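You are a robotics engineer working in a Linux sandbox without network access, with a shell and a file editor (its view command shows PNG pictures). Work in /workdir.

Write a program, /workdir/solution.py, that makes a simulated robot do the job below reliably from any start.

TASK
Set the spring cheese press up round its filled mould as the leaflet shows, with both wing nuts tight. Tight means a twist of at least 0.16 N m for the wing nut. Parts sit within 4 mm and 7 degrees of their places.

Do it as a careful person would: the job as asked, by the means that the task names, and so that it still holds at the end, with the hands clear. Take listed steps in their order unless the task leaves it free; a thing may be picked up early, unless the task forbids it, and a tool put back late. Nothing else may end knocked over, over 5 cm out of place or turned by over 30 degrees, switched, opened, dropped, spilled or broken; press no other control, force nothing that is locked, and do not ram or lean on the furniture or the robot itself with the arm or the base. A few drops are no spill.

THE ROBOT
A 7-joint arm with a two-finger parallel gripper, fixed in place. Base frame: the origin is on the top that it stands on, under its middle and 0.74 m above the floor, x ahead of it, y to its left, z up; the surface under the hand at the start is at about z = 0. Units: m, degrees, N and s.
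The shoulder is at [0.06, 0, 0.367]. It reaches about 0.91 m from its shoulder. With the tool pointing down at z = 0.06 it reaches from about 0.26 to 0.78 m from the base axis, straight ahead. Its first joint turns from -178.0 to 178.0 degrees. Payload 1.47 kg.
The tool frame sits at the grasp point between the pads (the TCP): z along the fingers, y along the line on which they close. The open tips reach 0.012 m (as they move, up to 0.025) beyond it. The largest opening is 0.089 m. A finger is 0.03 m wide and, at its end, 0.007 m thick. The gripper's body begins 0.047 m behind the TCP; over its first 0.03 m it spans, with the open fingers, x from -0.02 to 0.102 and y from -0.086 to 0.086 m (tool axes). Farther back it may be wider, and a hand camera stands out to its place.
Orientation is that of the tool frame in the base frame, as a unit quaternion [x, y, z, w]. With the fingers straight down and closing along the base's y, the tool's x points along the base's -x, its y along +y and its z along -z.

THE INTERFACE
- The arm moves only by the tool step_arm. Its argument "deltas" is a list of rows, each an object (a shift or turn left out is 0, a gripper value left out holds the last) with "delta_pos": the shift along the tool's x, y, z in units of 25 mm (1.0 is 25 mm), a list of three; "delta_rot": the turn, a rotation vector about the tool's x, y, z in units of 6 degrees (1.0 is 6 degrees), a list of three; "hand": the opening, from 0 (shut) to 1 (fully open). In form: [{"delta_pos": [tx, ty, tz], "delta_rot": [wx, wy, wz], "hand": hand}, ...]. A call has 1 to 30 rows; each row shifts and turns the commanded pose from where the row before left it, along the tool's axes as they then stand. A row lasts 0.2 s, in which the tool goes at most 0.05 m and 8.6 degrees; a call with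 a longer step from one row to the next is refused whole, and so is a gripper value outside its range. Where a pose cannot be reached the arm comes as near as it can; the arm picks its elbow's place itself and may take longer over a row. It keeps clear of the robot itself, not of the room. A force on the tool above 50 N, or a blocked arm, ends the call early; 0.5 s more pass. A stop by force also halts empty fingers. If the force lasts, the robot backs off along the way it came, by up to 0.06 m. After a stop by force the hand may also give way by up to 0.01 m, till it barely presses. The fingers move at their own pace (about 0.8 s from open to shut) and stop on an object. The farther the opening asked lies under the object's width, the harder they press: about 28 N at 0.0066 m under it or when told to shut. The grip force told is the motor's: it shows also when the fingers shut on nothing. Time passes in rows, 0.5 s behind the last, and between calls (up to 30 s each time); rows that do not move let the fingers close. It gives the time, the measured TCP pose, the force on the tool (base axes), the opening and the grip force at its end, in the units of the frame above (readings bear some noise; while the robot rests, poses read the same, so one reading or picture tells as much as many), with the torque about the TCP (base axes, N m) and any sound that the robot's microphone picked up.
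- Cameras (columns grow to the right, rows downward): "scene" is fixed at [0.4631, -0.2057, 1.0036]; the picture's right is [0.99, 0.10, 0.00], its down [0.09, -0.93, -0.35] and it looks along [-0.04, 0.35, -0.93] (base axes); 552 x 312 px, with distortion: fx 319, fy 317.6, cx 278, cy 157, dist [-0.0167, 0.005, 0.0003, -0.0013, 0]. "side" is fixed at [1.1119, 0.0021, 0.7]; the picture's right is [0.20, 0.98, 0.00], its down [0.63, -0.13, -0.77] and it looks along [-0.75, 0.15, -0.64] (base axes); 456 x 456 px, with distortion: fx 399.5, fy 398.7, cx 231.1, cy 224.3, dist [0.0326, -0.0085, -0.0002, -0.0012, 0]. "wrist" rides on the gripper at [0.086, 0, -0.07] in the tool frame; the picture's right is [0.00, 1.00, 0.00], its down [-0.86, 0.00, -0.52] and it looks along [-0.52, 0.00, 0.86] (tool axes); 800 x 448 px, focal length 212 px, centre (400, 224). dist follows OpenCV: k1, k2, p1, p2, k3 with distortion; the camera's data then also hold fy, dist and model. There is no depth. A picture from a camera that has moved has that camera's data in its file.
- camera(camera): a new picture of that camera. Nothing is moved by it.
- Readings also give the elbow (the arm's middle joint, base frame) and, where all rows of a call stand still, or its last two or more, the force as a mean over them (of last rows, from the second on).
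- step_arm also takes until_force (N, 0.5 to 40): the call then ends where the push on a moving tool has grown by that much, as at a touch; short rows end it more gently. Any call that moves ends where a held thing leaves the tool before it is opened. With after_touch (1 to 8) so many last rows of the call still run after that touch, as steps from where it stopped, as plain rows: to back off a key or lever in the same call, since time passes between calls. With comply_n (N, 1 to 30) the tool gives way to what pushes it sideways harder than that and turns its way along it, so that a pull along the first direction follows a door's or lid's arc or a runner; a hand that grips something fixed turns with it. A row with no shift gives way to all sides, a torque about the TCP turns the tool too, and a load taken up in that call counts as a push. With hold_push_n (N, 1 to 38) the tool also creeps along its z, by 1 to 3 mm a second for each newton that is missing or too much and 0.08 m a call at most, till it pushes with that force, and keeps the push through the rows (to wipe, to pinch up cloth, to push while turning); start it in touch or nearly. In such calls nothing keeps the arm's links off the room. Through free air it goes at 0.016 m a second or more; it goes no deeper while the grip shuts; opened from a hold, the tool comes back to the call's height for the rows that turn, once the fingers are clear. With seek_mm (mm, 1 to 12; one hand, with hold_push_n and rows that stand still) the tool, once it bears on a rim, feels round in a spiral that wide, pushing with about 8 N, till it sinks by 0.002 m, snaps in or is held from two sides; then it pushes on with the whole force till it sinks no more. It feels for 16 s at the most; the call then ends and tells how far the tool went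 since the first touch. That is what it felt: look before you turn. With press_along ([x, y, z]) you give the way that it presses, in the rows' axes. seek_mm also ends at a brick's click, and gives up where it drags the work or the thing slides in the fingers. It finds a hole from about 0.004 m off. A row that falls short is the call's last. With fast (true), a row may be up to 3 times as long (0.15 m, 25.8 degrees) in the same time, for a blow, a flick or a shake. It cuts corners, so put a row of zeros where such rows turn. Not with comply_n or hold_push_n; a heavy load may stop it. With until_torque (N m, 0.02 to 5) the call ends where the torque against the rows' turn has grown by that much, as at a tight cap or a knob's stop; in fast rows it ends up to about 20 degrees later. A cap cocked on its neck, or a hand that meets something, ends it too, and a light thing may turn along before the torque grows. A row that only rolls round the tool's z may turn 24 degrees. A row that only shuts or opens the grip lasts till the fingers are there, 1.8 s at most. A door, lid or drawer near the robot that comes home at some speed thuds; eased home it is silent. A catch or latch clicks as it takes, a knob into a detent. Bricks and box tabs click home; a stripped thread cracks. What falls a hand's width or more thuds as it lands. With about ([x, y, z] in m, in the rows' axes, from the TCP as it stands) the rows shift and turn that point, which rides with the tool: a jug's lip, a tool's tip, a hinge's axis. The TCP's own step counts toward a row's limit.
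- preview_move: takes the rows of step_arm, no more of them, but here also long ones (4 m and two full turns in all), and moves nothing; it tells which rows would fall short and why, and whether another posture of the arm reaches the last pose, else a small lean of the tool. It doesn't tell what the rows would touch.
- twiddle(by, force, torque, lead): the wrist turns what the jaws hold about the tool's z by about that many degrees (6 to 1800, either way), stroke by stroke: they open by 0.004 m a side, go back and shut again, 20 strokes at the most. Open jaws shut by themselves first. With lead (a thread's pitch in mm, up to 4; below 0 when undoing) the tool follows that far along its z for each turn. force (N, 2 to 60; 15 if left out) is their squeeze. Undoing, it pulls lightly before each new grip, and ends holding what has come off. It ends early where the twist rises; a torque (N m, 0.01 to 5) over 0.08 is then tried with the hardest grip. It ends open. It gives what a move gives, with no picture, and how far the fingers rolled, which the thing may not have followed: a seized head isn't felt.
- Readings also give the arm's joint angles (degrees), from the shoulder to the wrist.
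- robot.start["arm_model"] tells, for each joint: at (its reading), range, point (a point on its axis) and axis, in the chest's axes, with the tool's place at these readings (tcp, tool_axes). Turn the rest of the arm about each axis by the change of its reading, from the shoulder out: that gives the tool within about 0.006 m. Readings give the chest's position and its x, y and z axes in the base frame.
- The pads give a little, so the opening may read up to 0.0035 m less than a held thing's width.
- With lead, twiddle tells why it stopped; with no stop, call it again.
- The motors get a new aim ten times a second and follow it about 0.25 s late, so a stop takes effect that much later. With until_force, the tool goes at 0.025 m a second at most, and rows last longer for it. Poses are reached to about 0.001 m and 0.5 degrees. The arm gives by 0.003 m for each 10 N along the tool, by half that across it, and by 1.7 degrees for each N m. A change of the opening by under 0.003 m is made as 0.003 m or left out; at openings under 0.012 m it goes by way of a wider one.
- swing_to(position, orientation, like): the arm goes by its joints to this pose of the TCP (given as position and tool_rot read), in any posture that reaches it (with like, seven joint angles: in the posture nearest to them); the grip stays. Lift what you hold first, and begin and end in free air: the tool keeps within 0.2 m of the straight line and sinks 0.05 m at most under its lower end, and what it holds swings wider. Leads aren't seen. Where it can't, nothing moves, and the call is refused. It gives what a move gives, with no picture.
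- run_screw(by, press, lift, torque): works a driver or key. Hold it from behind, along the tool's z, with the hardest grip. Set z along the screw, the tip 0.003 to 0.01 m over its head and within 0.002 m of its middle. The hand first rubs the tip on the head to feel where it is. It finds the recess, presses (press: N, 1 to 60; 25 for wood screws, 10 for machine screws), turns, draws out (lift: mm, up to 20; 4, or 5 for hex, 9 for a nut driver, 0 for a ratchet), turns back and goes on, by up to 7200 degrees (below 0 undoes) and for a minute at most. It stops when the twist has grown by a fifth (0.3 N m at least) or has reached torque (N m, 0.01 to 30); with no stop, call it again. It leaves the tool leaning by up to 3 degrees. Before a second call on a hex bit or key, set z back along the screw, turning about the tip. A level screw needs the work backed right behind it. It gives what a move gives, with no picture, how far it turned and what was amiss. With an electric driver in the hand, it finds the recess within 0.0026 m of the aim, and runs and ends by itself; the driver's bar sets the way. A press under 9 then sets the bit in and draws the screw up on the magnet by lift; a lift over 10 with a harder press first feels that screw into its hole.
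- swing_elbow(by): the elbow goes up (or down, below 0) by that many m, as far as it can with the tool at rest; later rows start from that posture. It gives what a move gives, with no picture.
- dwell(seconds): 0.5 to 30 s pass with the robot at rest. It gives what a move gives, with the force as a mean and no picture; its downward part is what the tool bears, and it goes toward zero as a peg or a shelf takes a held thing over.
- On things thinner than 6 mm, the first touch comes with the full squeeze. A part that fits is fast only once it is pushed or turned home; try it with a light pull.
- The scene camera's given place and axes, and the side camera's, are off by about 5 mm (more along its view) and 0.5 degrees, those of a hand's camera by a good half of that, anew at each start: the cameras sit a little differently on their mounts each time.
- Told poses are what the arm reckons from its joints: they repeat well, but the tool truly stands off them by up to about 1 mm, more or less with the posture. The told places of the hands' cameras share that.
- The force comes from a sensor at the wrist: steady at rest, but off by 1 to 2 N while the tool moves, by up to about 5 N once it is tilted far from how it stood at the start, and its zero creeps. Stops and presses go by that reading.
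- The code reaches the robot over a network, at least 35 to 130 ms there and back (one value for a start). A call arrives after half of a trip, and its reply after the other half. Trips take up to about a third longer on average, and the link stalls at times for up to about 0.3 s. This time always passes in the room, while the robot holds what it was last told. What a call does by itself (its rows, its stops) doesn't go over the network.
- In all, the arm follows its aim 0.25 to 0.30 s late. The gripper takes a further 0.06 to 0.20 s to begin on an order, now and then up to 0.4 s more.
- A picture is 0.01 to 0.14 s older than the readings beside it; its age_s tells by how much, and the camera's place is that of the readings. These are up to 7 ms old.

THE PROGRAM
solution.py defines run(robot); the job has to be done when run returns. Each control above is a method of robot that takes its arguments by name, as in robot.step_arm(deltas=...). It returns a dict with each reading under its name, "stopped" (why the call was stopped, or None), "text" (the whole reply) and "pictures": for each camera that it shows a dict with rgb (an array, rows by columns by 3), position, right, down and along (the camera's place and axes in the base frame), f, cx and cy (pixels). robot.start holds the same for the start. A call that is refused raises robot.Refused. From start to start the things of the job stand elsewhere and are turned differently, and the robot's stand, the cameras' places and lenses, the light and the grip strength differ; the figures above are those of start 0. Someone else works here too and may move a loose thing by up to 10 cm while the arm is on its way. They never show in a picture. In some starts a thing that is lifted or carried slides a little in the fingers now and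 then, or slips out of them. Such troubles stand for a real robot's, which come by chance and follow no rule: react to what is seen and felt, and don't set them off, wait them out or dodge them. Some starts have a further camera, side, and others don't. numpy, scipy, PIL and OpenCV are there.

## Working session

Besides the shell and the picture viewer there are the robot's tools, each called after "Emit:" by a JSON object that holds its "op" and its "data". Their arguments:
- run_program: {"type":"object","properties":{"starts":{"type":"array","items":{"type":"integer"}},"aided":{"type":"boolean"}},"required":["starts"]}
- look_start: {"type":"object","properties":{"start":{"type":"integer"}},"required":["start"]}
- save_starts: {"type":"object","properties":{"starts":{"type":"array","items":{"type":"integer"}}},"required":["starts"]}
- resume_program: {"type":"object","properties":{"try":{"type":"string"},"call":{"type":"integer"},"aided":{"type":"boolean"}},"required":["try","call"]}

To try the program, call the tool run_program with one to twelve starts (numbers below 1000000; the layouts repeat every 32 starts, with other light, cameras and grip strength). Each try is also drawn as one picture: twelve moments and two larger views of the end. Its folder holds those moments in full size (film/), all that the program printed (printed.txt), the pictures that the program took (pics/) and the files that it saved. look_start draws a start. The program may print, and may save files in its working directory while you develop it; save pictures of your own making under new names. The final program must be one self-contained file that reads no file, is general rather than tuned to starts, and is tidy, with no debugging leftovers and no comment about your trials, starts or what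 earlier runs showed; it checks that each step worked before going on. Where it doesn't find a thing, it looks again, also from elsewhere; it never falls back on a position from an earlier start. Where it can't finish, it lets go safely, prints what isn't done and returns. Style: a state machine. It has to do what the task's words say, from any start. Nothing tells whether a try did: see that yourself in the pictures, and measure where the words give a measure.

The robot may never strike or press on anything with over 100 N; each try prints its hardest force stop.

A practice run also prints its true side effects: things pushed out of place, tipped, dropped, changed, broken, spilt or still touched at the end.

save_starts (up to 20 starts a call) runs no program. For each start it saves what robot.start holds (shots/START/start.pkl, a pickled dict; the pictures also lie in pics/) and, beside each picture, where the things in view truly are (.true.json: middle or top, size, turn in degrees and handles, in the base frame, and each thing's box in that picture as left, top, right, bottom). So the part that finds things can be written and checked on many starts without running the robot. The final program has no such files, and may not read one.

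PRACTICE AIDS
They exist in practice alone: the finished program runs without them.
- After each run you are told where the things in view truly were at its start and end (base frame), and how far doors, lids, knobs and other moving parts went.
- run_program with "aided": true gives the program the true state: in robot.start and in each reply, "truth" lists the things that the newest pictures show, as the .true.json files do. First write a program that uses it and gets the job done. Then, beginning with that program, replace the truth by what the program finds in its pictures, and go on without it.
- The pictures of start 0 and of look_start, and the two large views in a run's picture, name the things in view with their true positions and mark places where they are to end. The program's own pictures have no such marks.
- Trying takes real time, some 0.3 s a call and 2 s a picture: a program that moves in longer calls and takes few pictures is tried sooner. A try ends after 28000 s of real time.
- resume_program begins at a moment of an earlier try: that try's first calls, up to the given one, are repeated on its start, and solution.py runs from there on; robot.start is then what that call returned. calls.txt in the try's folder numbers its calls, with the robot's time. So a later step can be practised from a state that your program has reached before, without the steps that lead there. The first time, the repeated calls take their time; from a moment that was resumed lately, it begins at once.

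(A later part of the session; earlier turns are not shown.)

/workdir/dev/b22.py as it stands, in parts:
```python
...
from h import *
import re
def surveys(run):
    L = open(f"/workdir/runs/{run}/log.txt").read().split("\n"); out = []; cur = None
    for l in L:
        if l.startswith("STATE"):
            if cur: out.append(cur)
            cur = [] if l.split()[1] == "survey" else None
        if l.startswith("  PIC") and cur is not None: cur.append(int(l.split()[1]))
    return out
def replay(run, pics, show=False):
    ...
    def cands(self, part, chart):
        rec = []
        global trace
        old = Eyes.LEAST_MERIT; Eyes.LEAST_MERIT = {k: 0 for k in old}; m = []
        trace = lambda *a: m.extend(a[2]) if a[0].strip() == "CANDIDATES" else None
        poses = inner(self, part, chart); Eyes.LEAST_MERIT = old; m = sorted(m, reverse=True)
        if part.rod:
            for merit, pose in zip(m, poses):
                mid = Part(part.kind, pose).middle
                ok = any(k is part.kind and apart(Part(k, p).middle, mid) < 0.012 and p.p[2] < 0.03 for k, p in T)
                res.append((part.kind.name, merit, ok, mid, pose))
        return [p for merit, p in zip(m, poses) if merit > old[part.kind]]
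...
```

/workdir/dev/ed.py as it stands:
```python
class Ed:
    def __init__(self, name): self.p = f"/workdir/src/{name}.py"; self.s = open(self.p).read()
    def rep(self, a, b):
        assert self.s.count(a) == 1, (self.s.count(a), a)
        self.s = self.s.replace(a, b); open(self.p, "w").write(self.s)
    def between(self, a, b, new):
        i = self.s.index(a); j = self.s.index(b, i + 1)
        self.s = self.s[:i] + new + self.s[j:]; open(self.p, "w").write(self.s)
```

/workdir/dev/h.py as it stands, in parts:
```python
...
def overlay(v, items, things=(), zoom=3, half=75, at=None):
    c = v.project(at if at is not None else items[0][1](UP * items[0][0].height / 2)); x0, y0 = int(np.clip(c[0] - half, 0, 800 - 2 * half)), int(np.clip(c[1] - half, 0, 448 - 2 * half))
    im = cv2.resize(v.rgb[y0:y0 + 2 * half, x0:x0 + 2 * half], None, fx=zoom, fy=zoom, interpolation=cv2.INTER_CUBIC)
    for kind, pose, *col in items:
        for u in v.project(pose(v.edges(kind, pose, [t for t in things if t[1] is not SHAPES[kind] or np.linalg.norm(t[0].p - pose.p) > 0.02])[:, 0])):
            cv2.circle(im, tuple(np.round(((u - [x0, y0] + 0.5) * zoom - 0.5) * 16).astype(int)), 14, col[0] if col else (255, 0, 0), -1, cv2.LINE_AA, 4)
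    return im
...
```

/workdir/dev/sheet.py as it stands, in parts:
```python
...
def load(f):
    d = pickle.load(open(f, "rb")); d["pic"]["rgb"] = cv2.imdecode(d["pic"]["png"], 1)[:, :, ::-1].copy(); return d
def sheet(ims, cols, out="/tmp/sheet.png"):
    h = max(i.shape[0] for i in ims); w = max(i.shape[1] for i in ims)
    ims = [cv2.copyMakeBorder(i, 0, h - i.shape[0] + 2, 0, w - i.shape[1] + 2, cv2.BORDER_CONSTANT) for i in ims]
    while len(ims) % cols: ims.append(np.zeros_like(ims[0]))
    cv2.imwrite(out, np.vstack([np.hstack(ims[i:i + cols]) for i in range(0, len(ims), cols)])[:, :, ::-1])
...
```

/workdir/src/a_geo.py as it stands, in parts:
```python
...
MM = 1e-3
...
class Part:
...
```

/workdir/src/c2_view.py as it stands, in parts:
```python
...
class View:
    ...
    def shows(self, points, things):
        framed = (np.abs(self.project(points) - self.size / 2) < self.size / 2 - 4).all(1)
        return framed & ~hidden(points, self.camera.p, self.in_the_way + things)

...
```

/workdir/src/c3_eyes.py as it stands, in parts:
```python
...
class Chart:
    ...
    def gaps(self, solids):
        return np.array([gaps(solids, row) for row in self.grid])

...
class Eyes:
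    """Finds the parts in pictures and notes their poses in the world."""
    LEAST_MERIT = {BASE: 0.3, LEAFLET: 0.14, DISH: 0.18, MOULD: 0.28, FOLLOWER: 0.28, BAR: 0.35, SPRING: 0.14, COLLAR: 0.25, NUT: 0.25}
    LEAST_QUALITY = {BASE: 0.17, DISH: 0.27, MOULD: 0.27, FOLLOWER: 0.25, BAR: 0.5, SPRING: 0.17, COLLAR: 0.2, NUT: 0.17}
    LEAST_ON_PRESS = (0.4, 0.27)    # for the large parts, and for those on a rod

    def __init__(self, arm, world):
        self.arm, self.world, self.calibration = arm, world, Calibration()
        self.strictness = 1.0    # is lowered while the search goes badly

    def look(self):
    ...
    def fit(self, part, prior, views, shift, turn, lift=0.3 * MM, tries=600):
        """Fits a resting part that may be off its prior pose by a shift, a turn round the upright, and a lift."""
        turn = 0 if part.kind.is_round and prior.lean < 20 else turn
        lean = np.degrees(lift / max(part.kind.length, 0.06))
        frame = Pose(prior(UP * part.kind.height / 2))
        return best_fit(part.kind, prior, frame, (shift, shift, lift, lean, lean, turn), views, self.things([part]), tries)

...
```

```bash
cd /workdir/dev && sed -i 's/^import re$/import re, h/; /global trace/d; s/        trace = lambda/        h.trace = lambda/' b22.py && export OMP_NUM_THREADS=1 OPENBLAS_NUM_THREADS=1 && (python3 b22.py 033,034,037 0 2 > /tmp/o0 2>&1 & python3 b22.py 033,034,037 1 2 > /tmp/o1 2>&1; wait); sort /tmp/o0 /tmp/o1 | cut -c1-220
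```

```text
033_start219 18 fitted 1 | spr 2 T[0.37, 0.29] F[0.11] | col 2 T[0.65, 0.64] F[0.13] | win 2 T[0.53, 0.46] F[0.07]
033_start219 72 fitted 9 | win 1 T[0.43] F[0.14]
033_start224 13 fitted 0 | spr 2 T[0.37, 0.22] F[0.16]@[0.33 0.13] | col 2 T[0.54, 0.42] F[0.23] | win 2 T[0.57, 0.45] F[0.15]
033_start225 18 fitted 1 | spr 2 T[0.37, 0.28] F[0.13] | col 2 T[0.8, 0.44] F[0.09] | win 2 T[0.5, 0.46] F[0.12]
033_start227 23 fitted 2 | spr 2 T[0.29, 0.27] F[0.14] | col 2 T[0.75, 0.71] F[0.11] | win 2 T[0.53, 0.41] F[0.14]
033_start227 36 fitted 3 | spr 2 T[0.3, 0.23] F[0.06] | col 2 T[0.82, 0.75] F[0.1] | win 2 T[0.58, 0.53] F[0.1]
033_start230 29 fitted 3 | spr 2 T[0.27, 0.16] F[0.1] | col 2 T[0.64, 0.5] F[0.13] | win 2 T[0.37, 0.31] F[0.18]
033_start230 37 fitted 3 | spr 2 T[0.28, 0.26] F[0.07] | col 2 T[0.63, 0.6] F[0.15] | win 2 T[0.45, 0.42] F[0.08]
033_start230 45 fitted 3 | spr 2 T[0.3, 0.23] F[0.03] | col 2 T[0.63, 0.62] F[0.15] | win 2 T[0.46, 0.45] F[0.07]
033_start230 90 fitted 9 | win 1 T[0.43] F[0.08]
034_start234 18 fitted 1 | spr 2 T[0.32, 0.24] F[0.04] | col 2 T[0.6, 0.44] F[0.11] | win 2 T[0.43, 0.24, 0.24] F[0.14]
034_start234 61 fitted 8 | win 2 T[0.53, 0.51] F[0.11]
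034_start235 18 fitted 1 | spr 2 T[0.36, 0.2] F[0.05] | col 2 T[0.62, 0.46] F[0.15] | win 2 T[0.43, 0.42] F[0.14]
034_start235 51 fitted 6 | col 2 T[0.7, 0.64] F[0.18] | win 2 T[0.5, 0.44] F[0.07]
034_start237 18 fitted 1 | spr 2 T[0.39, 0.25] F[0.06] | col 2 T[0.55, 0.48] F[0.09] | win 2 T[0.44, 0.41] F[0.21]
034_start242 18 fitted 1 | spr 2 T[0.41, 0.29] F[0.23]@[-0.19  0.16] | col 2 T[0.79, 0.49] F[0.16] | win 2 T[0.5, 0.48] F[0.14]
034_start242 26 fitted 1 | spr 2 T[0.37, 0.32] F[0.05] | col 2 T[0.78, 0.6] F[0.18] | win 2 T[0.55, 0.55] F[0.1]
037_start244 41 fitted 5 | spr 1 T[0.39] F[0.08] | col 2 T[0.73, 0.63] F[0.11] | win 2 T[0.45, 0.39] F[0.07]
037_start245 13 fitted 0 | spr 2 T[0.24, 0.21] F[0.12] | col 2 T[0.78, 0.38] F[0.12] | win 2 T[0.55, 0.47] F[0.1]
037_start247 13 fitted 0 | spr 2 T[0.3, 0.28] F[0.2]@[-0.15  0.36] | col 2 T[0.67, 0.53] F[0.21] | win 2 T[0.46, 0.44] F[0.07]
037_start247 36 fitted 3 | spr 2 T[0.31, 0.27] F[0.05] | col 2 T[0.68, 0.57] F[0.19] | win 2 T[0.58, 0.57] F[0.07]
037_start248 33 fitted 4 | spr 2 T[0.26, 0.16] F[0.22]@[ 0.1  -0.16] | col 2 T[0.79, 0.53] F[0.11] | win 2 T[0.51, 0.48] F[0.19]
037_start248 39 fitted 4 | spr 2 T[0.3, 0.26] F[0.24]@[ 0.11 -0.33] | col 2 T[0.77, 0.53] F[0.15] | win 2 T[0.51, 0.49] F[0.12]
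037_start249 43 fitted 6 | col 2 T[0.65, 0.6] F[0.11] | win 2 T[0.5, 0.44] F[0.13]
037_start253 43 fitted 6 | col 2 T[0.77, 0.77] F[0.1] | win 2 T[0.57, 0.46] F[0.14]
```

```bash
cd /workdir/dev && cat > /tmp/v.py <<'EOF'
import sys; sys.path.insert(0, "/workdir/dev")
from b22 import *
ims = []
for run, first in (("037_start248", 33), ("037_start248", 39), ("034_start242", 18), ("037_start247", 13)):
    pics = [p for p in surveys(run) if p[0] == first][0]
    V, w, res, T = replay(run, pics)
    r = [r for r in res if r[0] == "spring" and not r[2]][0]; print(r[1], r[3], r[4].lean)
    for v in V:
        ims.append(overlay(v, [], zoom=3, half=35, at=r[3]) if v.shows(r[3][None], []).all() else np.zeros((210, 210, 3), np.uint8))
sheet(ims, 6)
EOF
python3 /tmp/v.py
```

```text
0.22 [0.34 0.37 0.01] 90.00294676575885
0.24 [0.35 0.54 0.01] 89.98314291905561
0.23 [0.26 0.29 0.01] 90.0008619209513
0.2 [0.36 0.59 0.01] 89.99900514229891
```

View /tmp/sheet.png

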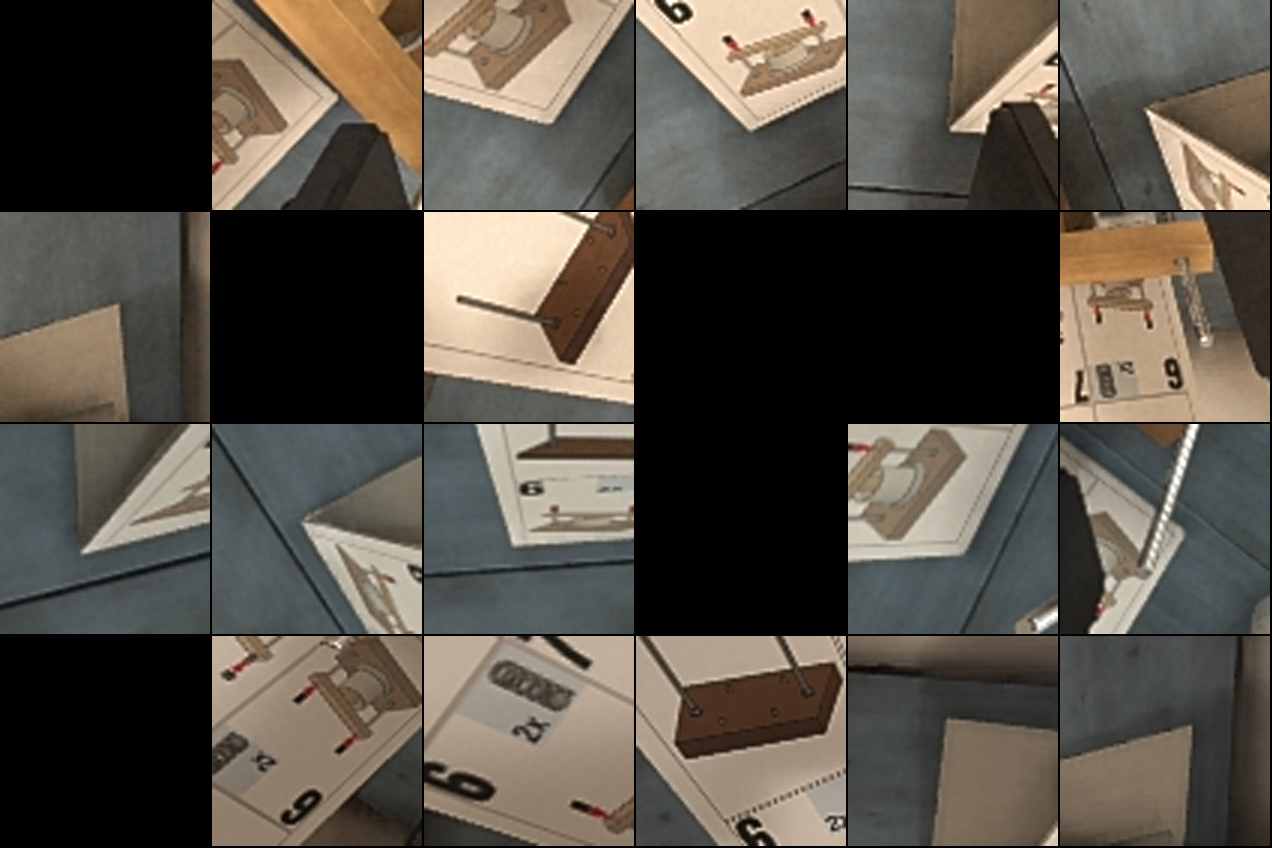

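```bash
cd /workdir && python3 - <<'EOF'
import sys; sys.path.insert(0, 'dev')
from ed import Ed
Ed('c3_eyes').rep("""            found.append((score * fit.quality, fit.pose))
""", """            if gaps(solids, Part(part.kind, fit.pose).middle) > 5 * MM:
                found.append((score * fit.quality, fit.pose))
""")
EOF
grep -n -A3 "fit = max(fits, key=lambda fit: fit.quality)" src/c3_eyes.py; cd dev; export OMP_NUM_THREADS=1 OPENBLAS_NUM_THREADS=1 && (python3 b22.py 033,034,037 0 2 > /tmp/o0 2>&1 & python3 b22.py 033,034,037 1 2 > /tmp/o1 2>&1; wait); sort /tmp/o0 /tmp/o1 | cut -c1-100
```

```text
167:            fit = max(fits, key=lambda fit: fit.quality)
168-            if gaps(solids, Part(part.kind, fit.pose).middle) > 5 * MM:
169-                found.append((score * fit.quality, fit.pose))
170-        trace("  CANDIDATES", part.kind.name, [round(float(merit), 2) for merit, _ in found])
033_start219 18 fitted 1 | spr 2 T[0.37, 0.29] F[0.02] | col 2 T[0.65, 0.64] F[0.13] | win 2 T[0.53,
033_start219 72 fitted 9 | win 1 T[0.43] F[0.14]
033_start224 13 fitted 0 | spr 2 T[0.37, 0.22] F[0.01] | col 2 T[0.54, 0.42] F[0.23] | win 2 T[0.57,
033_start225 18 fitted 1 | spr 2 T[0.37, 0.28] F[0.02] | col 2 T[0.8, 0.44] F[0.09] | win 2 T[0.5, 0
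033_start227 23 fitted 2 | spr 2 T[0.29, 0.27] F[0.07] | col 2 T[0.75, 0.71] F[0.05] | win 2 T[0.53,
033_start227 36 fitted 3 | spr 2 T[0.3, 0.23] F[0.01] | col 2 T[0.82, 0.75] F[0.1] | win 2 T[0.58, 0
033_start230 29 fitted 3 | spr 2 T[0.27, 0.16] F[] | col 2 T[0.64, 0.5] F[0.13] | win 2 T[0.37, 0.31
033_start230 37 fitted 3 | spr 2 T[0.28, 0.26] F[0.01] | col 2 T[0.63, 0.6] F[0.15] | win 2 T[0.45, 
033_start230 45 fitted 3 | spr 2 T[0.3, 0.23] F[] | col 2 T[0.63, 0.62] F[0.15] | win 2 T[0.46, 0.45
033_start230 90 fitted 9 | win 1 T[0.43] F[0.08]
034_start234 18 fitted 1 | spr 2 T[0.32, 0.24] F[0.04] | col 2 T[0.6, 0.44] F[0.09] | win 2 T[0.43, 
034_start234 61 fitted 8 | win 2 T[0.53, 0.51] F[0.11]
034_start235 18 fitted 1 | spr 2 T[0.36, 0.2] F[0.04] | col 2 T[0.62, 0.46] F[0.15] | win 2 T[0.43, 
034_start235 51 fitted 6 | col 2 T[0.7, 0.64] F[0.18] | win 2 T[0.5, 0.44] F[0.07]
034_start237 18 fitted 1 | spr 2 T[0.39, 0.25] F[0.03] | col 2 T[0.55, 0.48] F[0.09] | win 2 T[0.44,
034_start242 18 fitted 1 | spr 2 T[0.41, 0.29] F[0.03] | col 2 T[0.79, 0.49] F[0.16] | win 2 T[0.5, 
034_start242 26 fitted 1 | spr 2 T[0.37, 0.32] F[0.04] | col 2 T[0.78, 0.6] F[0.17] | win 2 T[0.55, 
037_start244 41 fitted 5 | spr 1 T[0.39] F[0.01] | col 2 T[0.73, 0.63] F[0.11] | win 2 T[0.45, 0.39]
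037_start245 13 fitted 0 | spr 2 T[0.24, 0.21] F[0.02] | col 2 T[0.78, 0.38] F[0.12] | win 2 T[0.55,
037_start247 13 fitted 0 | spr 2 T[0.3, 0.28] F[] | col 2 T[0.67, 0.53] F[0.21] | win 2 T[0.46, 0.44
037_start247 36 fitted 3 | spr 2 T[0.31, 0.27] F[0.01] | col 2 T[0.68, 0.57] F[0.19] | win 2 T[0.58,
037_start248 33 fitted 4 | spr 2 T[0.26, 0.16] F[0.05] | col 2 T[0.79, 0.53] F[0.04] | win 2 T[0.51,
037_start248 39 fitted 4 | spr 2 T[0.3, 0.26] F[0.01] | col 2 T[0.77, 0.53] F[0.15] | win 2 T[0.51, 
037_start249 43 fitted 6 | col 2 T[0.65, 0.6] F[0.11] | win 2 T[0.5, 0.44] F[0.13]
037_start253 43 fitted 6 | col 2 T[0.77, 0.77] F[0.1] | win 2 T[0.57, 0.46] F[0.14]
```

```bash
cd /workdir && sed -i 's/SPRING: 0.14, COLLAR: 0.25/SPRING: 0.12, COLLAR: 0.25/' src/c3_eyes.py && python3 - <<'EOF'
import glob, pickle, numpy as np
rows=[]
for d in sorted(glob.glob("runs/03[347]_*")):
    P = sorted(glob.glob(d+"/p*.pkl")); B=[]
    for f in P:
        x = pickle.load(open(f,"rb"))
        for t in x["truth"]:
            if t["name"]=="press base": B.append((x["tag"], np.array(t["centre"][:2]), t["yaw"]))
    s = B[0]; k = next((b for b in B if b[0].startswith("run_down")), B[-1]); n = next((b for b in B if "wing nut" in b[0]), B[-1])
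    rows.append(f"{d[5:]} pre {np.linalg.norm(n[1]-s[1])*1e3:.1f} start {np.linalg.norm(k[1]-s[1])*1e3:.1f} end {np.linalg.norm(B[-1][1]-s[1])*1e3:.1f} yaw {B[-1][2]-s[2]:.0f}")
for i in range(0,len(rows),2): print("   |   ".join(rows[i:i+2]))
EOF
grep -n "STATE start_thread\|STATE run_down\|STROKE\|FIT base" runs/037_start245/log.txt | tail -60 | cut -c1-150
```

```text
033_start219 pre 0.0 start 0.0 end 0.0 yaw 0   |   033_start220 pre 0.0 start 0.0 end 1.0 yaw 0
033_start221 pre 0.0 start 0.0 end 1.0 yaw 0   |   033_start222 pre 0.0 start 0.0 end 1.4 yaw -1
033_start223 pre 0.0 start 0.0 end 0.0 yaw 0   |   033_start224 pre 0.0 start 0.0 end 0.0 yaw 0
033_start225 pre 0.0 start 0.0 end 0.0 yaw 0   |   033_start226 pre 0.0 start 0.0 end 3.0 yaw -1
033_start227 pre 0.0 start 1.0 end 1.0 yaw 0   |   033_start228 pre 0.0 start 0.0 end 1.0 yaw 0
033_start229 pre 0.0 start 0.0 end 0.0 yaw 1   |   033_start230 pre 0.0 start 0.0 end 1.0 yaw 0
034_start231 pre 0.0 start 0.0 end 1.0 yaw -1   |   034_start232 pre 0.0 start 1.0 end 1.0 yaw 0
034_start233 pre 0.0 start 0.0 end 1.0 yaw 0   |   034_start234 pre 0.0 start 1.0 end 0.0 yaw 0
034_start235 pre 0.0 start 0.0 end 1.0 yaw 0   |   034_start236 pre 0.0 start 0.0 end 0.0 yaw 0
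034_start237 pre 0.0 start 0.0 end 1.0 yaw 0   |   034_start238 pre 0.0 start 1.0 end 1.4 yaw 0
034_start239 pre 0.0 start 1.0 end 1.0 yaw 0   |   034_start240 pre 0.0 start 1.0 end 1.0 yaw 0
034_start241 pre 0.0 start 0.0 end 1.4 yaw 0   |   034_start242 pre 0.0 start 0.0 end 1.0 yaw 0
037_start243 pre 0.0 start 1.0 end 0.0 yaw 0   |   037_start244 pre 0.0 start 0.0 end 0.0 yaw 1
037_start245 pre 0.0 start 1.4 end 2.8 yaw -1   |   037_start246 pre 0.0 start 1.0 end 1.0 yaw 0
037_start247 pre 0.0 start 0.0 end 0.0 yaw 0   |   037_start248 pre 0.0 start 0.0 end 0.0 yaw 1
037_start249 pre 0.0 start 0.0 end 1.0 yaw 0   |   037_start250 pre 0.0 start 1.0 end 1.0 yaw 1
037_start251 pre 0.0 start 1.0 end 1.0 yaw 0   |   037_start252 pre 0.0 start 0.0 end 1.0 yaw 0
037_start253 pre 0.0 start 0.0 end 0.0 yaw 0   |   037_start254 pre 0.0 start 1.0 end 1.0 yaw -1
237:  FIT base q 0.60 err [-0.2  0.6 -0.3] yaw -0.2 lean 0/0
260:  FIT base q 0.66 err [-0.9  0.6 -0.2] yaw -0.3 lean 0/0
264:  FIT base q 0.66 err [-0.9  0.9 -0.3] yaw -0.2 lean 0/0
277:  FIT base q 0.65 err [-0.8  0.3 -0. ] yaw -0.3 lean 0/0
300:  FIT base q 0.52 err [-0.7  1.3 -0.3] yaw -0.2 lean 0/0
304:  FIT base q 0.47 err [-1.2  0.9 -0.3] yaw 0.1 lean 0/0
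317:  FIT base q 0.50 err [-1.1  1.7 -0.3] yaw 0.2 lean 0/0
341:  FIT base q 0.56 err [-1.   1.  -0.2] yaw -0.3 lean 0/0
345:  FIT base q 0.53 err [-1.   0.5 -0.2] yaw -0.6 lean 0/0
358:  FIT base q 0.53 err [ 0.1  0.4 -0.1] yaw 0.1 lean 0/0
381:  FIT base q 0.53 err [-1.1  1.4 -0.3] yaw -0.3 lean 0/0
385:  FIT base q 0.55 err [-0.7  0.9 -0.3] yaw -0.4 lean 0/0
398:  FIT base q 0.54 err [-1.   1.2 -0.3] yaw -0.2 lean 0/0
419:  FIT base q 0.52 err [-0.   0.3 -0.1] yaw -0.3 lean 0/0
423:  FIT base q 0.46 err [-0.2  0.6 -0.1] yaw -0.1 lean 0/0
436:  FIT base q 0.53 err [-0.6  0.8 -0.2] yaw -0.3 lean 0/0
483:  FIT base q 0.49 err [-1.   2.1 -0.3] yaw -0.2 lean 0/0
487:  FIT base q 0.53 err [-1.3  1.3 -0.3] yaw 0.1 lean 0/0
493:STATE start_thread wing nut
499:  FIT base q 0.64 err [-0.5  0.  -0.4] yaw -0.3 lean 0/0
571:  FIT base q 0.55 err [ 0.1 -0.2 -0.3] yaw -0.0 lean 0/0
575:  FIT base q 0.54 err [-0.1  0.1 -0.2] yaw -0.2 lean 0/0
581:STATE start_thread wing nut
587:  FIT base q 0.69 err [-0.3  0.5 -0.2] yaw -0.1 lean 0/0
592:STATE run_down wing nut
596:  FIT base q 0.66 err [ 0.2  0.1 -0.1] yaw -0.1 lean 0/0
601:STROKE 1 [-0.17  0.14 -0.01] [-2.6 -3.9 -0.3] 0.0159 False 220
606:STROKE 1 [-0.03  0.12  0.01] [-3.4 -4.3 -0.1] 0.0159 False 180
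611:STROKE 1 [-0.09  0.07  0.  ] [-3.  -4.7 -0.3] 0.0159 False 180
616:STROKE 1 [-0.08  0.09  0.01] [-3.6 -3.7 -0.2] 0.0159 False 180
620:STATE run_down wing nut
624:  FIT base q 0.68 err [ 0.1  0.6 -0.2] yaw -0.2 lean 0/0
629:STROKE -1 [-0.01  0.05 -0.01] [ 0.6 -0.2 -0.3] 0.0159 False 47
634:STROKE -1 [-0.05  0.08  0.01] [ 0.  -3.4 -0.6] 0.0159 False 180
639:STROKE -1 [-0.04  0.08  0.01] [-1.2 -2.7 -0.4] 0.0159 False 180
644:STROKE -1 [-0.03  0.09 -0.01] [-1.7 -1.1 -0.3] 0.0159 False 180
648:STATE run_down wing nut
652:  FIT base q 0.58 err [-0.2  0.2 -0.2] yaw -0.5 lean 0/0
657:STROKE -1 [ 0.    0.03 -0.02] [ 0.1  0.2 -0.1] 0.0159 False 180
662:STROKE -1 [-0.01  0.08  0.01] [ 3.  -0.1 -0.7] 0.0159 False 180
667:STROKE -1 [-0.01  0.08  0.02] [ 3.1 -1.1 -0.6] 0.0159 False 180
672:STROKE -1 [ 0.01  0.05 -0.01] [ 0.7 -0.8 -0.6] 0.0159 False 180
676:STATE run_down wing nut
680:  FIT base q 0.59 err [ 0.5  1.6 -0.1] yaw -0.6 lean 0/0
685:STROKE 1 [-0.13  0.16  0.01] [-5.2 -3.9 -0.1] 0.0159 False 179
690:STROKE 1 [-0.17  0.08  0.01] [-2.7 -4.3 -0.2] 0.0159 False 180
695:STROKE 1 [-0.09  0.09  0.01] [-2.5 -4.  -0.7] 0.0159 False 180
700:STROKE 1 [-0.06  0.05  0.01] [-3.7 -0.9  1. ] 0.0159 False 180
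704:STATE run_down wing nut
708:  FIT base q 0.57 err [ 0.2 -0.1 -0.3] yaw -0.0 lean 0/0
713:STROKE -1 [ 0.02  0.06 -0.01] [ 1.2 -0.8 -0.5] 0.0159 False 179
718:STROKE -1 [-0.04  0.    0.  ] [ 0.6  0.1 -0.6] 0.0159 False 180
723:STROKE -1 [-0.02  0.09  0.  ] [ 1.3 -0.4 -0.5] 0.0159 False 180
752:STROKE -1 [-0.01  0.04  0.24] [ 0.2  0.  -0.4] 0.0151 True 207
756:STATE run_down wing nut
760:  FIT base q 0.58 err [ 0.4  1.5 -0.2] yaw -0.2 lean 0/0
765:STROKE 1 [-0.14  0.14  0.01] [-4.3 -3.8 -0.5] 0.0159 False 182
770:STROKE 1 [-0.07  0.15  0.01] [-3.6 -3.6  0. ] 0.0159 False 180
775:STROKE 1 [-0.06  0.12  0.05] [-2.8 -3.4 -0.3] 0.0159 False 180
790:STROKE 1 [-0.03  0.03  0.27] [ 0.   0.3 -0.2] 0.0151 True 36
```

```bash
cd /workdir && sed -n 592,620p runs/037_start245/log.txt | cut -c1-170; sed -n 676,703p runs/037_start245/log.txt | cut -c1-170
```

```text
STATE run_down wing nut
  575.1 set_jaws p [ 0.2793 -0.386   0.253 ] e [ 1.   0.5 -2.4] [ 0.1 -0.1 -0. ] F [ 0.5  0.4 -0.6] T [-0.04  0.07 -0.03] w 0.0564 [-50   1 -10 129   0  51  43]   
  579.4 swing p [ 0.2275 -0.2158  0.2558] e [0.4 0.5 0.1] [0.  0.  0.2] F [ 0.3  0.  -0.1] T [ 0.01  0.04 -0.03] w 0.0564 [  6 -59 -53 157 -46  74 -91]   
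  PIC 78 
  FIT base q 0.66 err [ 0.2  0.1 -0.1] yaw -0.1 lean 0/0
  FIT wing nut q 0.59 err [ 0.2  0.4 -1. ] yaw 0.3 lean 1/0
  581.9 follow p [ 0.2278 -0.2169  0.2155] e [ 0.2 -0.2  0.2] [ 0.   0.2 -0. ] F [ 0.4  0.1 -0.7] T [ 0.    0.06 -0.03] w 0.0564 [  6 -55 -60 160 -51  66 -90]   [('until_
  583.4 set_jaws p [ 0.2275 -0.2168  0.2156] e [-0.1 -0.1  0.3] [ 0.   0.2 -0. ] F [-1.6  0.3 -0.3] T [ 0.03  0.1  -0.03] w 0.0159 [  6 -55 -60 160 -51  66 -90]   
  589.0 follow p [ 0.2273 -0.2176  0.2148] e [-0.3 -0.9 -0.5] [-0.1  0.2 -0.3] F [-2.6 -3.9 -0.3] T [-0.17  0.14 -0.01] w 0.0159 [-33 -32 -22 164 -16  47 102]   [('until_
STROKE 1 [-0.17  0.14 -0.01] [-2.6 -3.9 -0.3] 0.0159 False 220
  590.6 set_jaws p [ 0.2273 -0.2176  0.2148] e [-0.3 -0.9 -0.5] [-0.   0.1 -0.6] F [ 0.4  0.1 -0.4] T [ 0.    0.06 -0.03] w 0.0556 [-33 -32 -22 164 -16  47 102]   
  593.1 follow p [ 0.2277 -0.2172  0.2155] e [ 0.2 -0.2  0.2] [ 0.  -0.1  0.2] F [ 0.5  0.2 -0.5] T [-0.02  0.08 -0.04] w 0.0556 [  0 -48 -56 161 -45  60 -56]   
  594.5 set_jaws p [ 0.2276 -0.2169  0.2153] e [ 0.1  0.1 -0. ] [ 0.1 -0.1  0. ] F [-0.4  1.2  0.1] T [-0.04  0.06 -0.03] w 0.0159 [  0 -48 -56 161 -45  60 -56]   
  598.8 follow p [ 0.2269 -0.2173  0.2148] e [-0.7 -0.6 -0.5] [-0.3  0.3 -0.2] F [-3.4 -4.3 -0.1] T [-0.03  0.12  0.01] w 0.0159 [-34 -31 -20 164 -15  47 102]   [('until_
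STROKE 1 [-0.03  0.12  0.01] [-3.4 -4.3 -0.1] 0.0159 False 180
  600.6 set_jaws p [ 0.227  -0.2173  0.2147] e [-0.6 -0.6 -0.6] [-0.2  0.2 -0.6] F [ 0.1  0.4 -0.1] T [-0.04  0.01 -0.02] w 0.0564 [-34 -31 -20 164 -15  47 102]   
  603.0 follow p [ 0.2275 -0.217   0.2153] e [ 0.2  0.2 -0. ] [ 0.3 -0.1  0.1] F [ 0.3  0.3 -0.4] T [-0.02  0.05 -0.03] w 0.0564 [ -1 -47 -55 161 -44  60 -56]   
  604.5 set_jaws p [ 0.2276 -0.2172  0.2154] e [0.3 0.  0.1] [ 0.3 -0.1  0. ] F [ 0.6 -0.1 -0.4] T [ 0.    0.06 -0.03] w 0.0159 [ -1 -47 -55 161 -44  60 -56]   
  609.1 follow p [ 0.2275 -0.2172  0.2149] e [-0.1 -0.5 -0.4] [-0.1  0.1 -0.4] F [-3.  -4.7 -0.3] T [-0.09  0.07  0.  ] w 0.0159 [-35 -31 -19 164 -14  46 101]   [('until_
STROKE 1 [-0.09  0.07  0.  ] [-3.  -4.7 -0.3] 0.0159 False 180
  611.0 set_jaws p [ 0.2275 -0.2173  0.2148] e [-0.1 -0.6 -0.5] [-0.2  0.2 -0.7] F [ 0.3  0.2 -0.4] T [-0.02  0.03 -0.02] w 0.0564 [-35 -31 -19 164 -14  46 101]   
  613.4 follow p [ 0.2279 -0.2172  0.2151] e [ 0.8  0.3 -0.2] [ 0.  -0.1  0.1] F [ 0.4  0.1 -0.8] T [-0.01  0.05 -0.02] w 0.0564 [ -2 -46 -54 162 -43  58 -57]   
  614.8 set_jaws p [ 0.2277 -0.2169  0.2149] e [ 0.6  0.6 -0.4] [ 0.1 -0.1  0. ] F [-0.7  1.6 -0.5] T [ 0.02  0.12 -0.03] w 0.0159 [ -2 -46 -54 162 -42  58 -57]   
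  619.9 follow p [ 0.2274 -0.2171  0.2147] e [-0.2 -0.4 -0.6] [-0.2  0.3  0. ] F [-3.6 -3.7 -0.2] T [-0.08  0.09  0.01] w 0.0159 [-36 -31 -18 164 -13  46 100]   [('until_
STROKE 1 [-0.08  0.09  0.01] [-3.6 -3.7 -0.2] 0.0159 False 180
  621.7 set_jaws p [ 0.2275 -0.2172  0.2147] e [-0.1 -0.5 -0.6] [-0.2  0.3  0. ] F [ 0.4  0.1 -0.2] T [ 0.    0.05 -0.02] w 0.0556 [-36 -31 -18 164 -13  46 100]   
  622.8 follow p [ 0.2284 -0.2161  0.2557] e [0.8 0.6 0.4] [-0.2 -0.2  0. ] F [ 0.3  0.4 -0.5] T [-0.04  0.05 -0.03] w 0.0556 [-36 -37 -16 160 -12  56 100]   
STATE tighten wing nut
STATE run_down wing nut
STATE run_down wing nut
  708.2 set_jaws p [ 0.2784 -0.3852  0.2526] e [ 0.6 -0.   0.1] [-0.1  0.1  0.1] F [ 0.5 -0.2 -0.4] T [ 0.04  0.05 -0.03] w 0.0559 [-26   0 -35 130   0  50  90]   
  712.7 swing p [ 0.2283 -0.2163  0.2526] e [0.5 0.1 0.1] [0.1 0.  0.2] F [ 0.5 -0.2 -0.7] T [ 0.05  0.06 -0.02] w 0.0559 [  4 -56 -53 157 -44  72 -52]   
  PIC 81 
  FIT base q 0.59 err [ 0.5  1.6 -0.1] yaw -0.6 lean 0/0
  FIT wing nut q 0.58 err [0.9 1.1 0.1] yaw -0.9 lean 0/0
  715.1 follow p [ 0.2286 -0.2146  0.215 ] e [-0.1  0.4  0.6] [0.1 0.  0.2] F [ 0.4  0.  -0.6] T [ 0.01  0.05 -0.02] w 0.0559 [  5 -53 -59 161 -49  64 -51]   [('until_for
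  717.0 set_jaws p [ 0.2291 -0.2157  0.2151] e [ 0.4 -0.7  0.7] [0.  0.  0.1] F [ 0.7 -2.5 -0.8] T [-0.05 -0.01 -0.03] w 0.0159 [  5 -52 -59 161 -49  64 -51]   
  721.8 follow p [ 0.2274 -0.2164  0.2148] e [-1.3 -1.4  0.4] [-0.1  0.1  0.2] F [-5.2 -3.9 -0.1] T [-0.13  0.16  0.01] w 0.0159 [-27 -33 -28 164 -20  48 105]   [('until_
STROKE 1 [-0.13  0.16  0.01] [-5.2 -3.9 -0.1] 0.0159 False 179
  724.1 set_jaws p [ 0.2266 -0.2166  0.2145] e [-2.1 -1.6  0.1] [-0.1  0.1  0.2] F [ 0.3  0.2 -0.4] T [-0.01  0.03 -0.02] w 0.0564 [-27 -33 -28 164 -20  48 105]   
  726.6 follow p [ 0.2283 -0.2152  0.2145] e [-0.1  0.   0.1] [ 0.3 -0.1 -0.2] F [ 0.4  0.1 -0.4] T [ 0.    0.05 -0.03] w 0.0564 [  5 -53 -59 161 -49  64 -51]   
  728.0 set_jaws p [ 0.228  -0.2153  0.2142] e [-0.4 -0.1 -0.2] [ 0.  -0.1 -0.2] F [ 0.6  0.2 -0.3] T [-0.02  0.09 -0.03] w 0.0159 [  5 -53 -59 161 -50  64 -51]   
  733.1 follow p [ 0.2277 -0.2157  0.2138] e [-1.  -0.7 -0.6] [-0.1  0.2 -0.3] F [-2.7 -4.3 -0.2] T [-0.17  0.08  0.01] w 0.0159 [-27 -33 -28 164 -20  48 106]   [('until_
STROKE 1 [-0.17  0.08  0.01] [-2.7 -4.3 -0.2] 0.0159 False 180
  734.7 set_jaws p [ 0.2277 -0.2157  0.2137] e [-1.  -0.7 -0.7] [-0.1  0.2 -0.5] F [0.2 0.1 0.1] T [-0.01  0.02 -0.03] w 0.0556 [-27 -33 -28 164 -20  48 106]   
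  737.2 follow p [ 0.2281 -0.2155  0.2143] e [-0.2 -0.  -0.1] [ 0.3 -0.1 -0.1] F [ 0.4 -0.2 -0.4] T [ 0.05  0.05 -0.02] w 0.0556 [  4 -53 -59 161 -49  64 -52]   
  738.7 set_jaws p [ 0.228  -0.2154  0.2141] e [-0.3  0.1 -0.3] [ 0.3 -0.1 -0.1] F [ 0.1  0.5 -0.3] T [ 0.    0.08 -0.02] w 0.0159 [  4 -53 -59 161 -49  64 -52]   
  742.9 follow p [ 0.2279 -0.2155  0.2137] e [-0.8 -0.5 -0.7] [-0.1  0.3 -0.4] F [-2.5 -4.  -0.7] T [-0.09  0.09  0.01] w 0.0159 [-28 -32 -26 164 -19  48 105]   [('until_
STROKE 1 [-0.09  0.09  0.01] [-2.5 -4.  -0.7] 0.0159 False 180
  744.6 set_jaws p [ 0.2279 -0.2155  0.2136] e [-0.8 -0.5 -0.8] [-0.   0.4 -0.6] F [ 0.5  0.  -0.6] T [ 0.02  0.06 -0.02] w 0.0551 [-28 -32 -26 164 -19  47 105]   
  747.0 follow p [ 0.2277 -0.2156  0.2149] e [-0.4  0.1  0.5] [-0.1 -0.   0.2] F [-0.1  0.2 -0.2] T [ 0.   -0.01 -0.03] w 0.0551 [  4 -52 -58 161 -49  63 -52]   
  748.4 set_jaws p [ 0.2278 -0.2155  0.215 ] e [-0.3  0.2  0.6] [0.1 0.1 0. ] F [ 0.   1.  -0.2] T [ 0.    0.06 -0.05] w 0.0159 [  4 -52 -58 161 -49  64 -52]   
  752.7 follow p [ 0.2278 -0.2155  0.2145] e [-0.9 -0.5  0.1] [-0.2  0.3 -0.4] F [-3.7 -0.9  1. ] T [-0.06  0.05  0.01] w 0.0159 [-29 -32 -25 164 -19  47 105]   [('until_
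STROKE 1 [-0.06  0.05  0.01] [-3.7 -0.9  1. ] 0.0159 False 180
  754.3 set_jaws p [ 0.2278 -0.2155  0.2144] e [-0.9 -0.5 -0. ] [-0.2  0.3 -0.6] F [ 0.3  0.  -0.2] T [ 0.02  0.03 -0.02] w 0.0556 [-29 -32 -25 164 -19  47 105]   
  755.4 follow p [ 0.2283 -0.2148  0.2545] e [-0.4  0.2  0.1] [0. 0. 0.] F [ 0.7  0.2 -0.7] T [ 0.    0.08 -0.02] w 0.0556 [-29 -38 -23 160 -17  57 104]   
STATE tighten wing nut
```

```bash
cd /workdir && grep -n "comply_n" src/*.py; for f in src/[a-d]*.py; do awk -v f=$(basename $f) 'length > 120 && $0 !~ /^ *trace\(/ {print f":"NR": "$0}' $f; done
```

```text
src/b_arm.py:27:            if self.stopped or "hold_push_n" in options or "comply_n" in options:
a_geo.py:119:             outline = np.array([(x * self.length, y * self.width) for x in np.linspace(-0.5, 0.5, 11) for y in (-0.5, 0.5)])
a_geo.py:232:         self.bare_spots = np.zeros((0, 4))    # places on the table, each with the radius that is clear of unknown things
a_geo.py:246:         return apart(part.pose.p, seat.p) < 3.3 * MM and part.pose.lean < 6 and (-13 if part.kind is NUT else -4) * MM < above < 4 * MM
a_geo.py:267:         gap = gaps([solid for part in self.known(but) for solid in part.solids()] + self.backdrop() + list(fixed), points)
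a_geo.py:318:         self.tool = Pose(np.array(model["tcp"]) + chest, Rotation.from_matrix(np.transpose(model["tool_axes"])).as_matrix())
b_arm.py:25:                 rows.append({"delta_pos": (step.p / 0.025).tolist(), "delta_rot": (np.degrees(rotvec(step.R)) / 6).tolist()})
b_arm.py:97:     return Pose(point + UP * inset * slope + R[:, 0] * np.sign(tilt) * (PAD_HALF - inset) - R[:, 2] * tip_reach(width), R)
b_arm.py:114:             options.append(Option(pinch(yaw, tilt, point, width, most_rise), opening, cost + abs(tilt) / 10, width, give))
b_arm.py:125:                     add(yaw + 90, tilt, part.middle * FLAT, kind.height, kind.height + 0.018, 6 * MM, 1 + abs(tilt) / 10, between_wings)
b_arm.py:134:                     add(yaw, tilt, pose.p + UP * kind.tips_at + aside, kind.held_width, kind.opening, min(5 * MM, kind.height / 4), cost)
b_arm.py:138:         """Ways to take a lying part so that a tilt of the hand stands it up, with the fingers clear of its underside."""
b_arm.py:142:             return [Option(pinch(part.pose.yaw + turn, 0, edge, kind.height, 0), kind.height + 0.018, width=kind.height) for turn in (0, 180)]
b_arm.py:147:             options.append(Option(Pose(tips - R[:, 2] * tip_reach(kind.length), R), kind.length + 0.012, width=kind.length))
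b_arm.py:162:         room = np.minimum(self.world.room(fingers, [part, *but]), np.minimum(self.world.room(palms, but) - 3 * MM, over_table))
b_arm.py:165:         return sorted((option for option, gap in zip(options, room) if gap > self.LEAST_ROOM), key=lambda option: option.cost)
b_arm.py:180:             cost = abs(elbow) / 40 + 0.1 / freedom + 2 * (max(abs(q[6]), abs(above[6])) / np.radians(160)) ** 4 + max(0, 4 - berth / 0.01)
c1_shapes.py:52:         return self.fixed_edges + [line(*(self.ends + self.radius * level(heading(toward) + side * turn))) for side in (-1, 1)]
c1_shapes.py:76:         wire = np.array([(SPRING.width / 2 - self.WIRE) * level(360 * turn) + UP * z for turn, z in zip(turns, heights)])
c1_shapes.py:93:     edges = [line(a, b) for side in sides for a, b in zip(side, np.roll(side, 1, 0))] + [line(a, b) for a, b in zip(*sides)]
c1_shapes.py:98:     corners = [(x * (kind.length / 2 - rounding), z * (kind.height - rounding)) for x, z in ((-1, 0), (1, 0), (1, 1), (-1, 1))]
c1_shapes.py:105:     face = Body(np.vstack([corners, corners + [0, 2 * MM, 0]]), [line(a, b) for a, b in zip(corners, np.roll(corners, 1, 0))])
c1_shapes.py:106:     face.core = np.vstack([line(*(corners[:2] + (corners[3] - corners[0]) * up))[2:-2:4, 0] for up in np.arange(0.1, 1, 0.2)])
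c1_shapes.py:112:     BASE: [block(BASE, 2 * ROUNDING)] + [Drum(ROD_RADIUS, 0.042, ROD_TOP - 0.5 * MM, (side * ROD_AT, 0)) for side in (-1, 1)],
c1_shapes.py:128: STAND_BODIES = [box((-0.135, 0.140), (-0.130, 0.220), (0.065, 0.105)), Drum(0.11, 0, 0.07), Drum(0.07, 0.1, 0.4, (0.06, 0)),
c1_shapes.py:146:         bodies += [Body(np.array([(x, side * y, z) for x in (-0.016, 0.016) for y, z in part])) for part in (linkage, knuckle)]
c2_view.py:7:     return cv2.remap(image, pixels.reshape(len(pixels), -1, 2), None, cv2.INTER_LINEAR).reshape(pixels.shape[:-1] + image.shape[2:])
c2_view.py:150:         return view.normals(edges[:, 0] @ axes.transpose(0, 2, 1) + places[:, None], edges[:, 1] @ axes.transpose(0, 2, 1))
c2_view.py:175:         shares = [sample(view.likeness(self.kind), view.project(points))[view.shows(points, self.things)] for view in self.views]
c2_view.py:185:         scores = np.hstack([belief(view.contrast(*self.drawn(view, edges[::stride], changes))) for view, edges in sights]).mean(1)
c2_view.py:215:         super().__init__(None, view.tool, Pose(view.tool.p, view.camera.R), (3 * MM, 3 * MM, 6 * MM, 0.3, 0.3, 0.3), [view], [])
c3_eyes.py:42:             good = ((sample(table, pixels) > 0.99) & (np.linalg.norm(grid - eye, axis=2) < 1.7 * eye[2])).astype(np.float32)
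c3_eyes.py:51:                 others, found, _ = cv2.calcOpticalFlowPyrLK(tops[i][0], tops[j][0], spots, None, winSize=(31, 31), maxLevel=pyramid)
c3_eyes.py:57:             return np.concatenate([(a.on_table(in_a) - b.on_table(in_b))[:, :2].ravel() for (a, in_a), (b, in_b) in matches] + [turn * 0.1]) / MM
c3_eyes.py:109:                            share(covered, inside & (depth < 0.04) & (side * along > kind.length / 2 - 0.03)) for side in (-1, 1)]
c3_eyes.py:110:                 scores = (share(covered, inside & (depth < 0.04)) * share(bare, band & (depth < 0)) * np.maximum(*corners)) ** 2
c3_eyes.py:135:     LEAST_MERIT = {BASE: 0.3, LEAFLET: 0.14, DISH: 0.18, MOULD: 0.28, FOLLOWER: 0.28, BAR: 0.35, SPRING: 0.12, COLLAR: 0.25, NUT: 0.25}
c3_eyes.py:136:     LEAST_QUALITY = {BASE: 0.17, DISH: 0.27, MOULD: 0.27, FOLLOWER: 0.25, BAR: 0.5, SPRING: 0.17, COLLAR: 0.2, NUT: 0.17}
c3_eyes.py:157:         return best_fit(part.kind, prior, frame, (shift, shift, lift, lean, lean, turn), views, self.things([part]), tries)
c3_eyes.py:165:         for score, priors in chart.footprints(part.kind, solids) if large else chart.spots(part.kind, solids, self.things()):
c3_eyes.py:225:                 fit = likeliest([fit] + [self.fit(part, prior, [view], shift, 15) for prior in ways_to_rest(kind, part.middle)])
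c3_eyes.py:239:         priors = [(view.tool @ hold).shifted(-UP * slid) for slid in np.arange(0, part.kind.height - part.kind.tips_at, 7 * MM)]
c3_eyes.py:240:         fit = likeliest([best_fit(part.kind, prior, frame, spread, [view], self.things([part]), 2000) for prior in priors])
c3_eyes.py:253:         fit = self.fit(part, prior, [view], 0.6 * MM if part.rod else 2.5 * MM, 20 if part.kind is NUT else 1, 2 * MM, 2000)
d_job.py:108:                        if option.pose.lean > 165 and wrap(self.arm.kin.azimuth(seat.p) - option.pose.yaw) < 155 - FIRST_TURN]
d_job.py:119:         costs = [abs(apart(spot, kin.shoulder) - 0.52) / 0.05 + apart(spot, world.base.pose.p) / 0.1 for spot in spots] + \
d_job.py:152:         if arm.q[1] > 0 and abs(arm.q[2]) > np.radians(45):    # with the elbow out sideways, the hand would sag on its way
d_job.py:197:         """Chooses the grasp: one that fits the part, else one that stands it up, else one that moves it somewhere better."""
d_job.py:291:         probes = [(0, 0)] + [(radius, angle) for radius, count in ((1.3, 6), (2.6, 10), (3.9, 14)) for angle in np.arange(count) * 360 / count]
d_job.py:324:         """Looks for the part on the press, from several sides. If it is there but not in its place, it is taken again."""
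d_job.py:329:             poses = [(Pose(seat.p * FLAT + UP * (ROD_TOP + 0.045), down(side + turn, tilt)), (abs(turn) + abs(tilt)) / 20)
```

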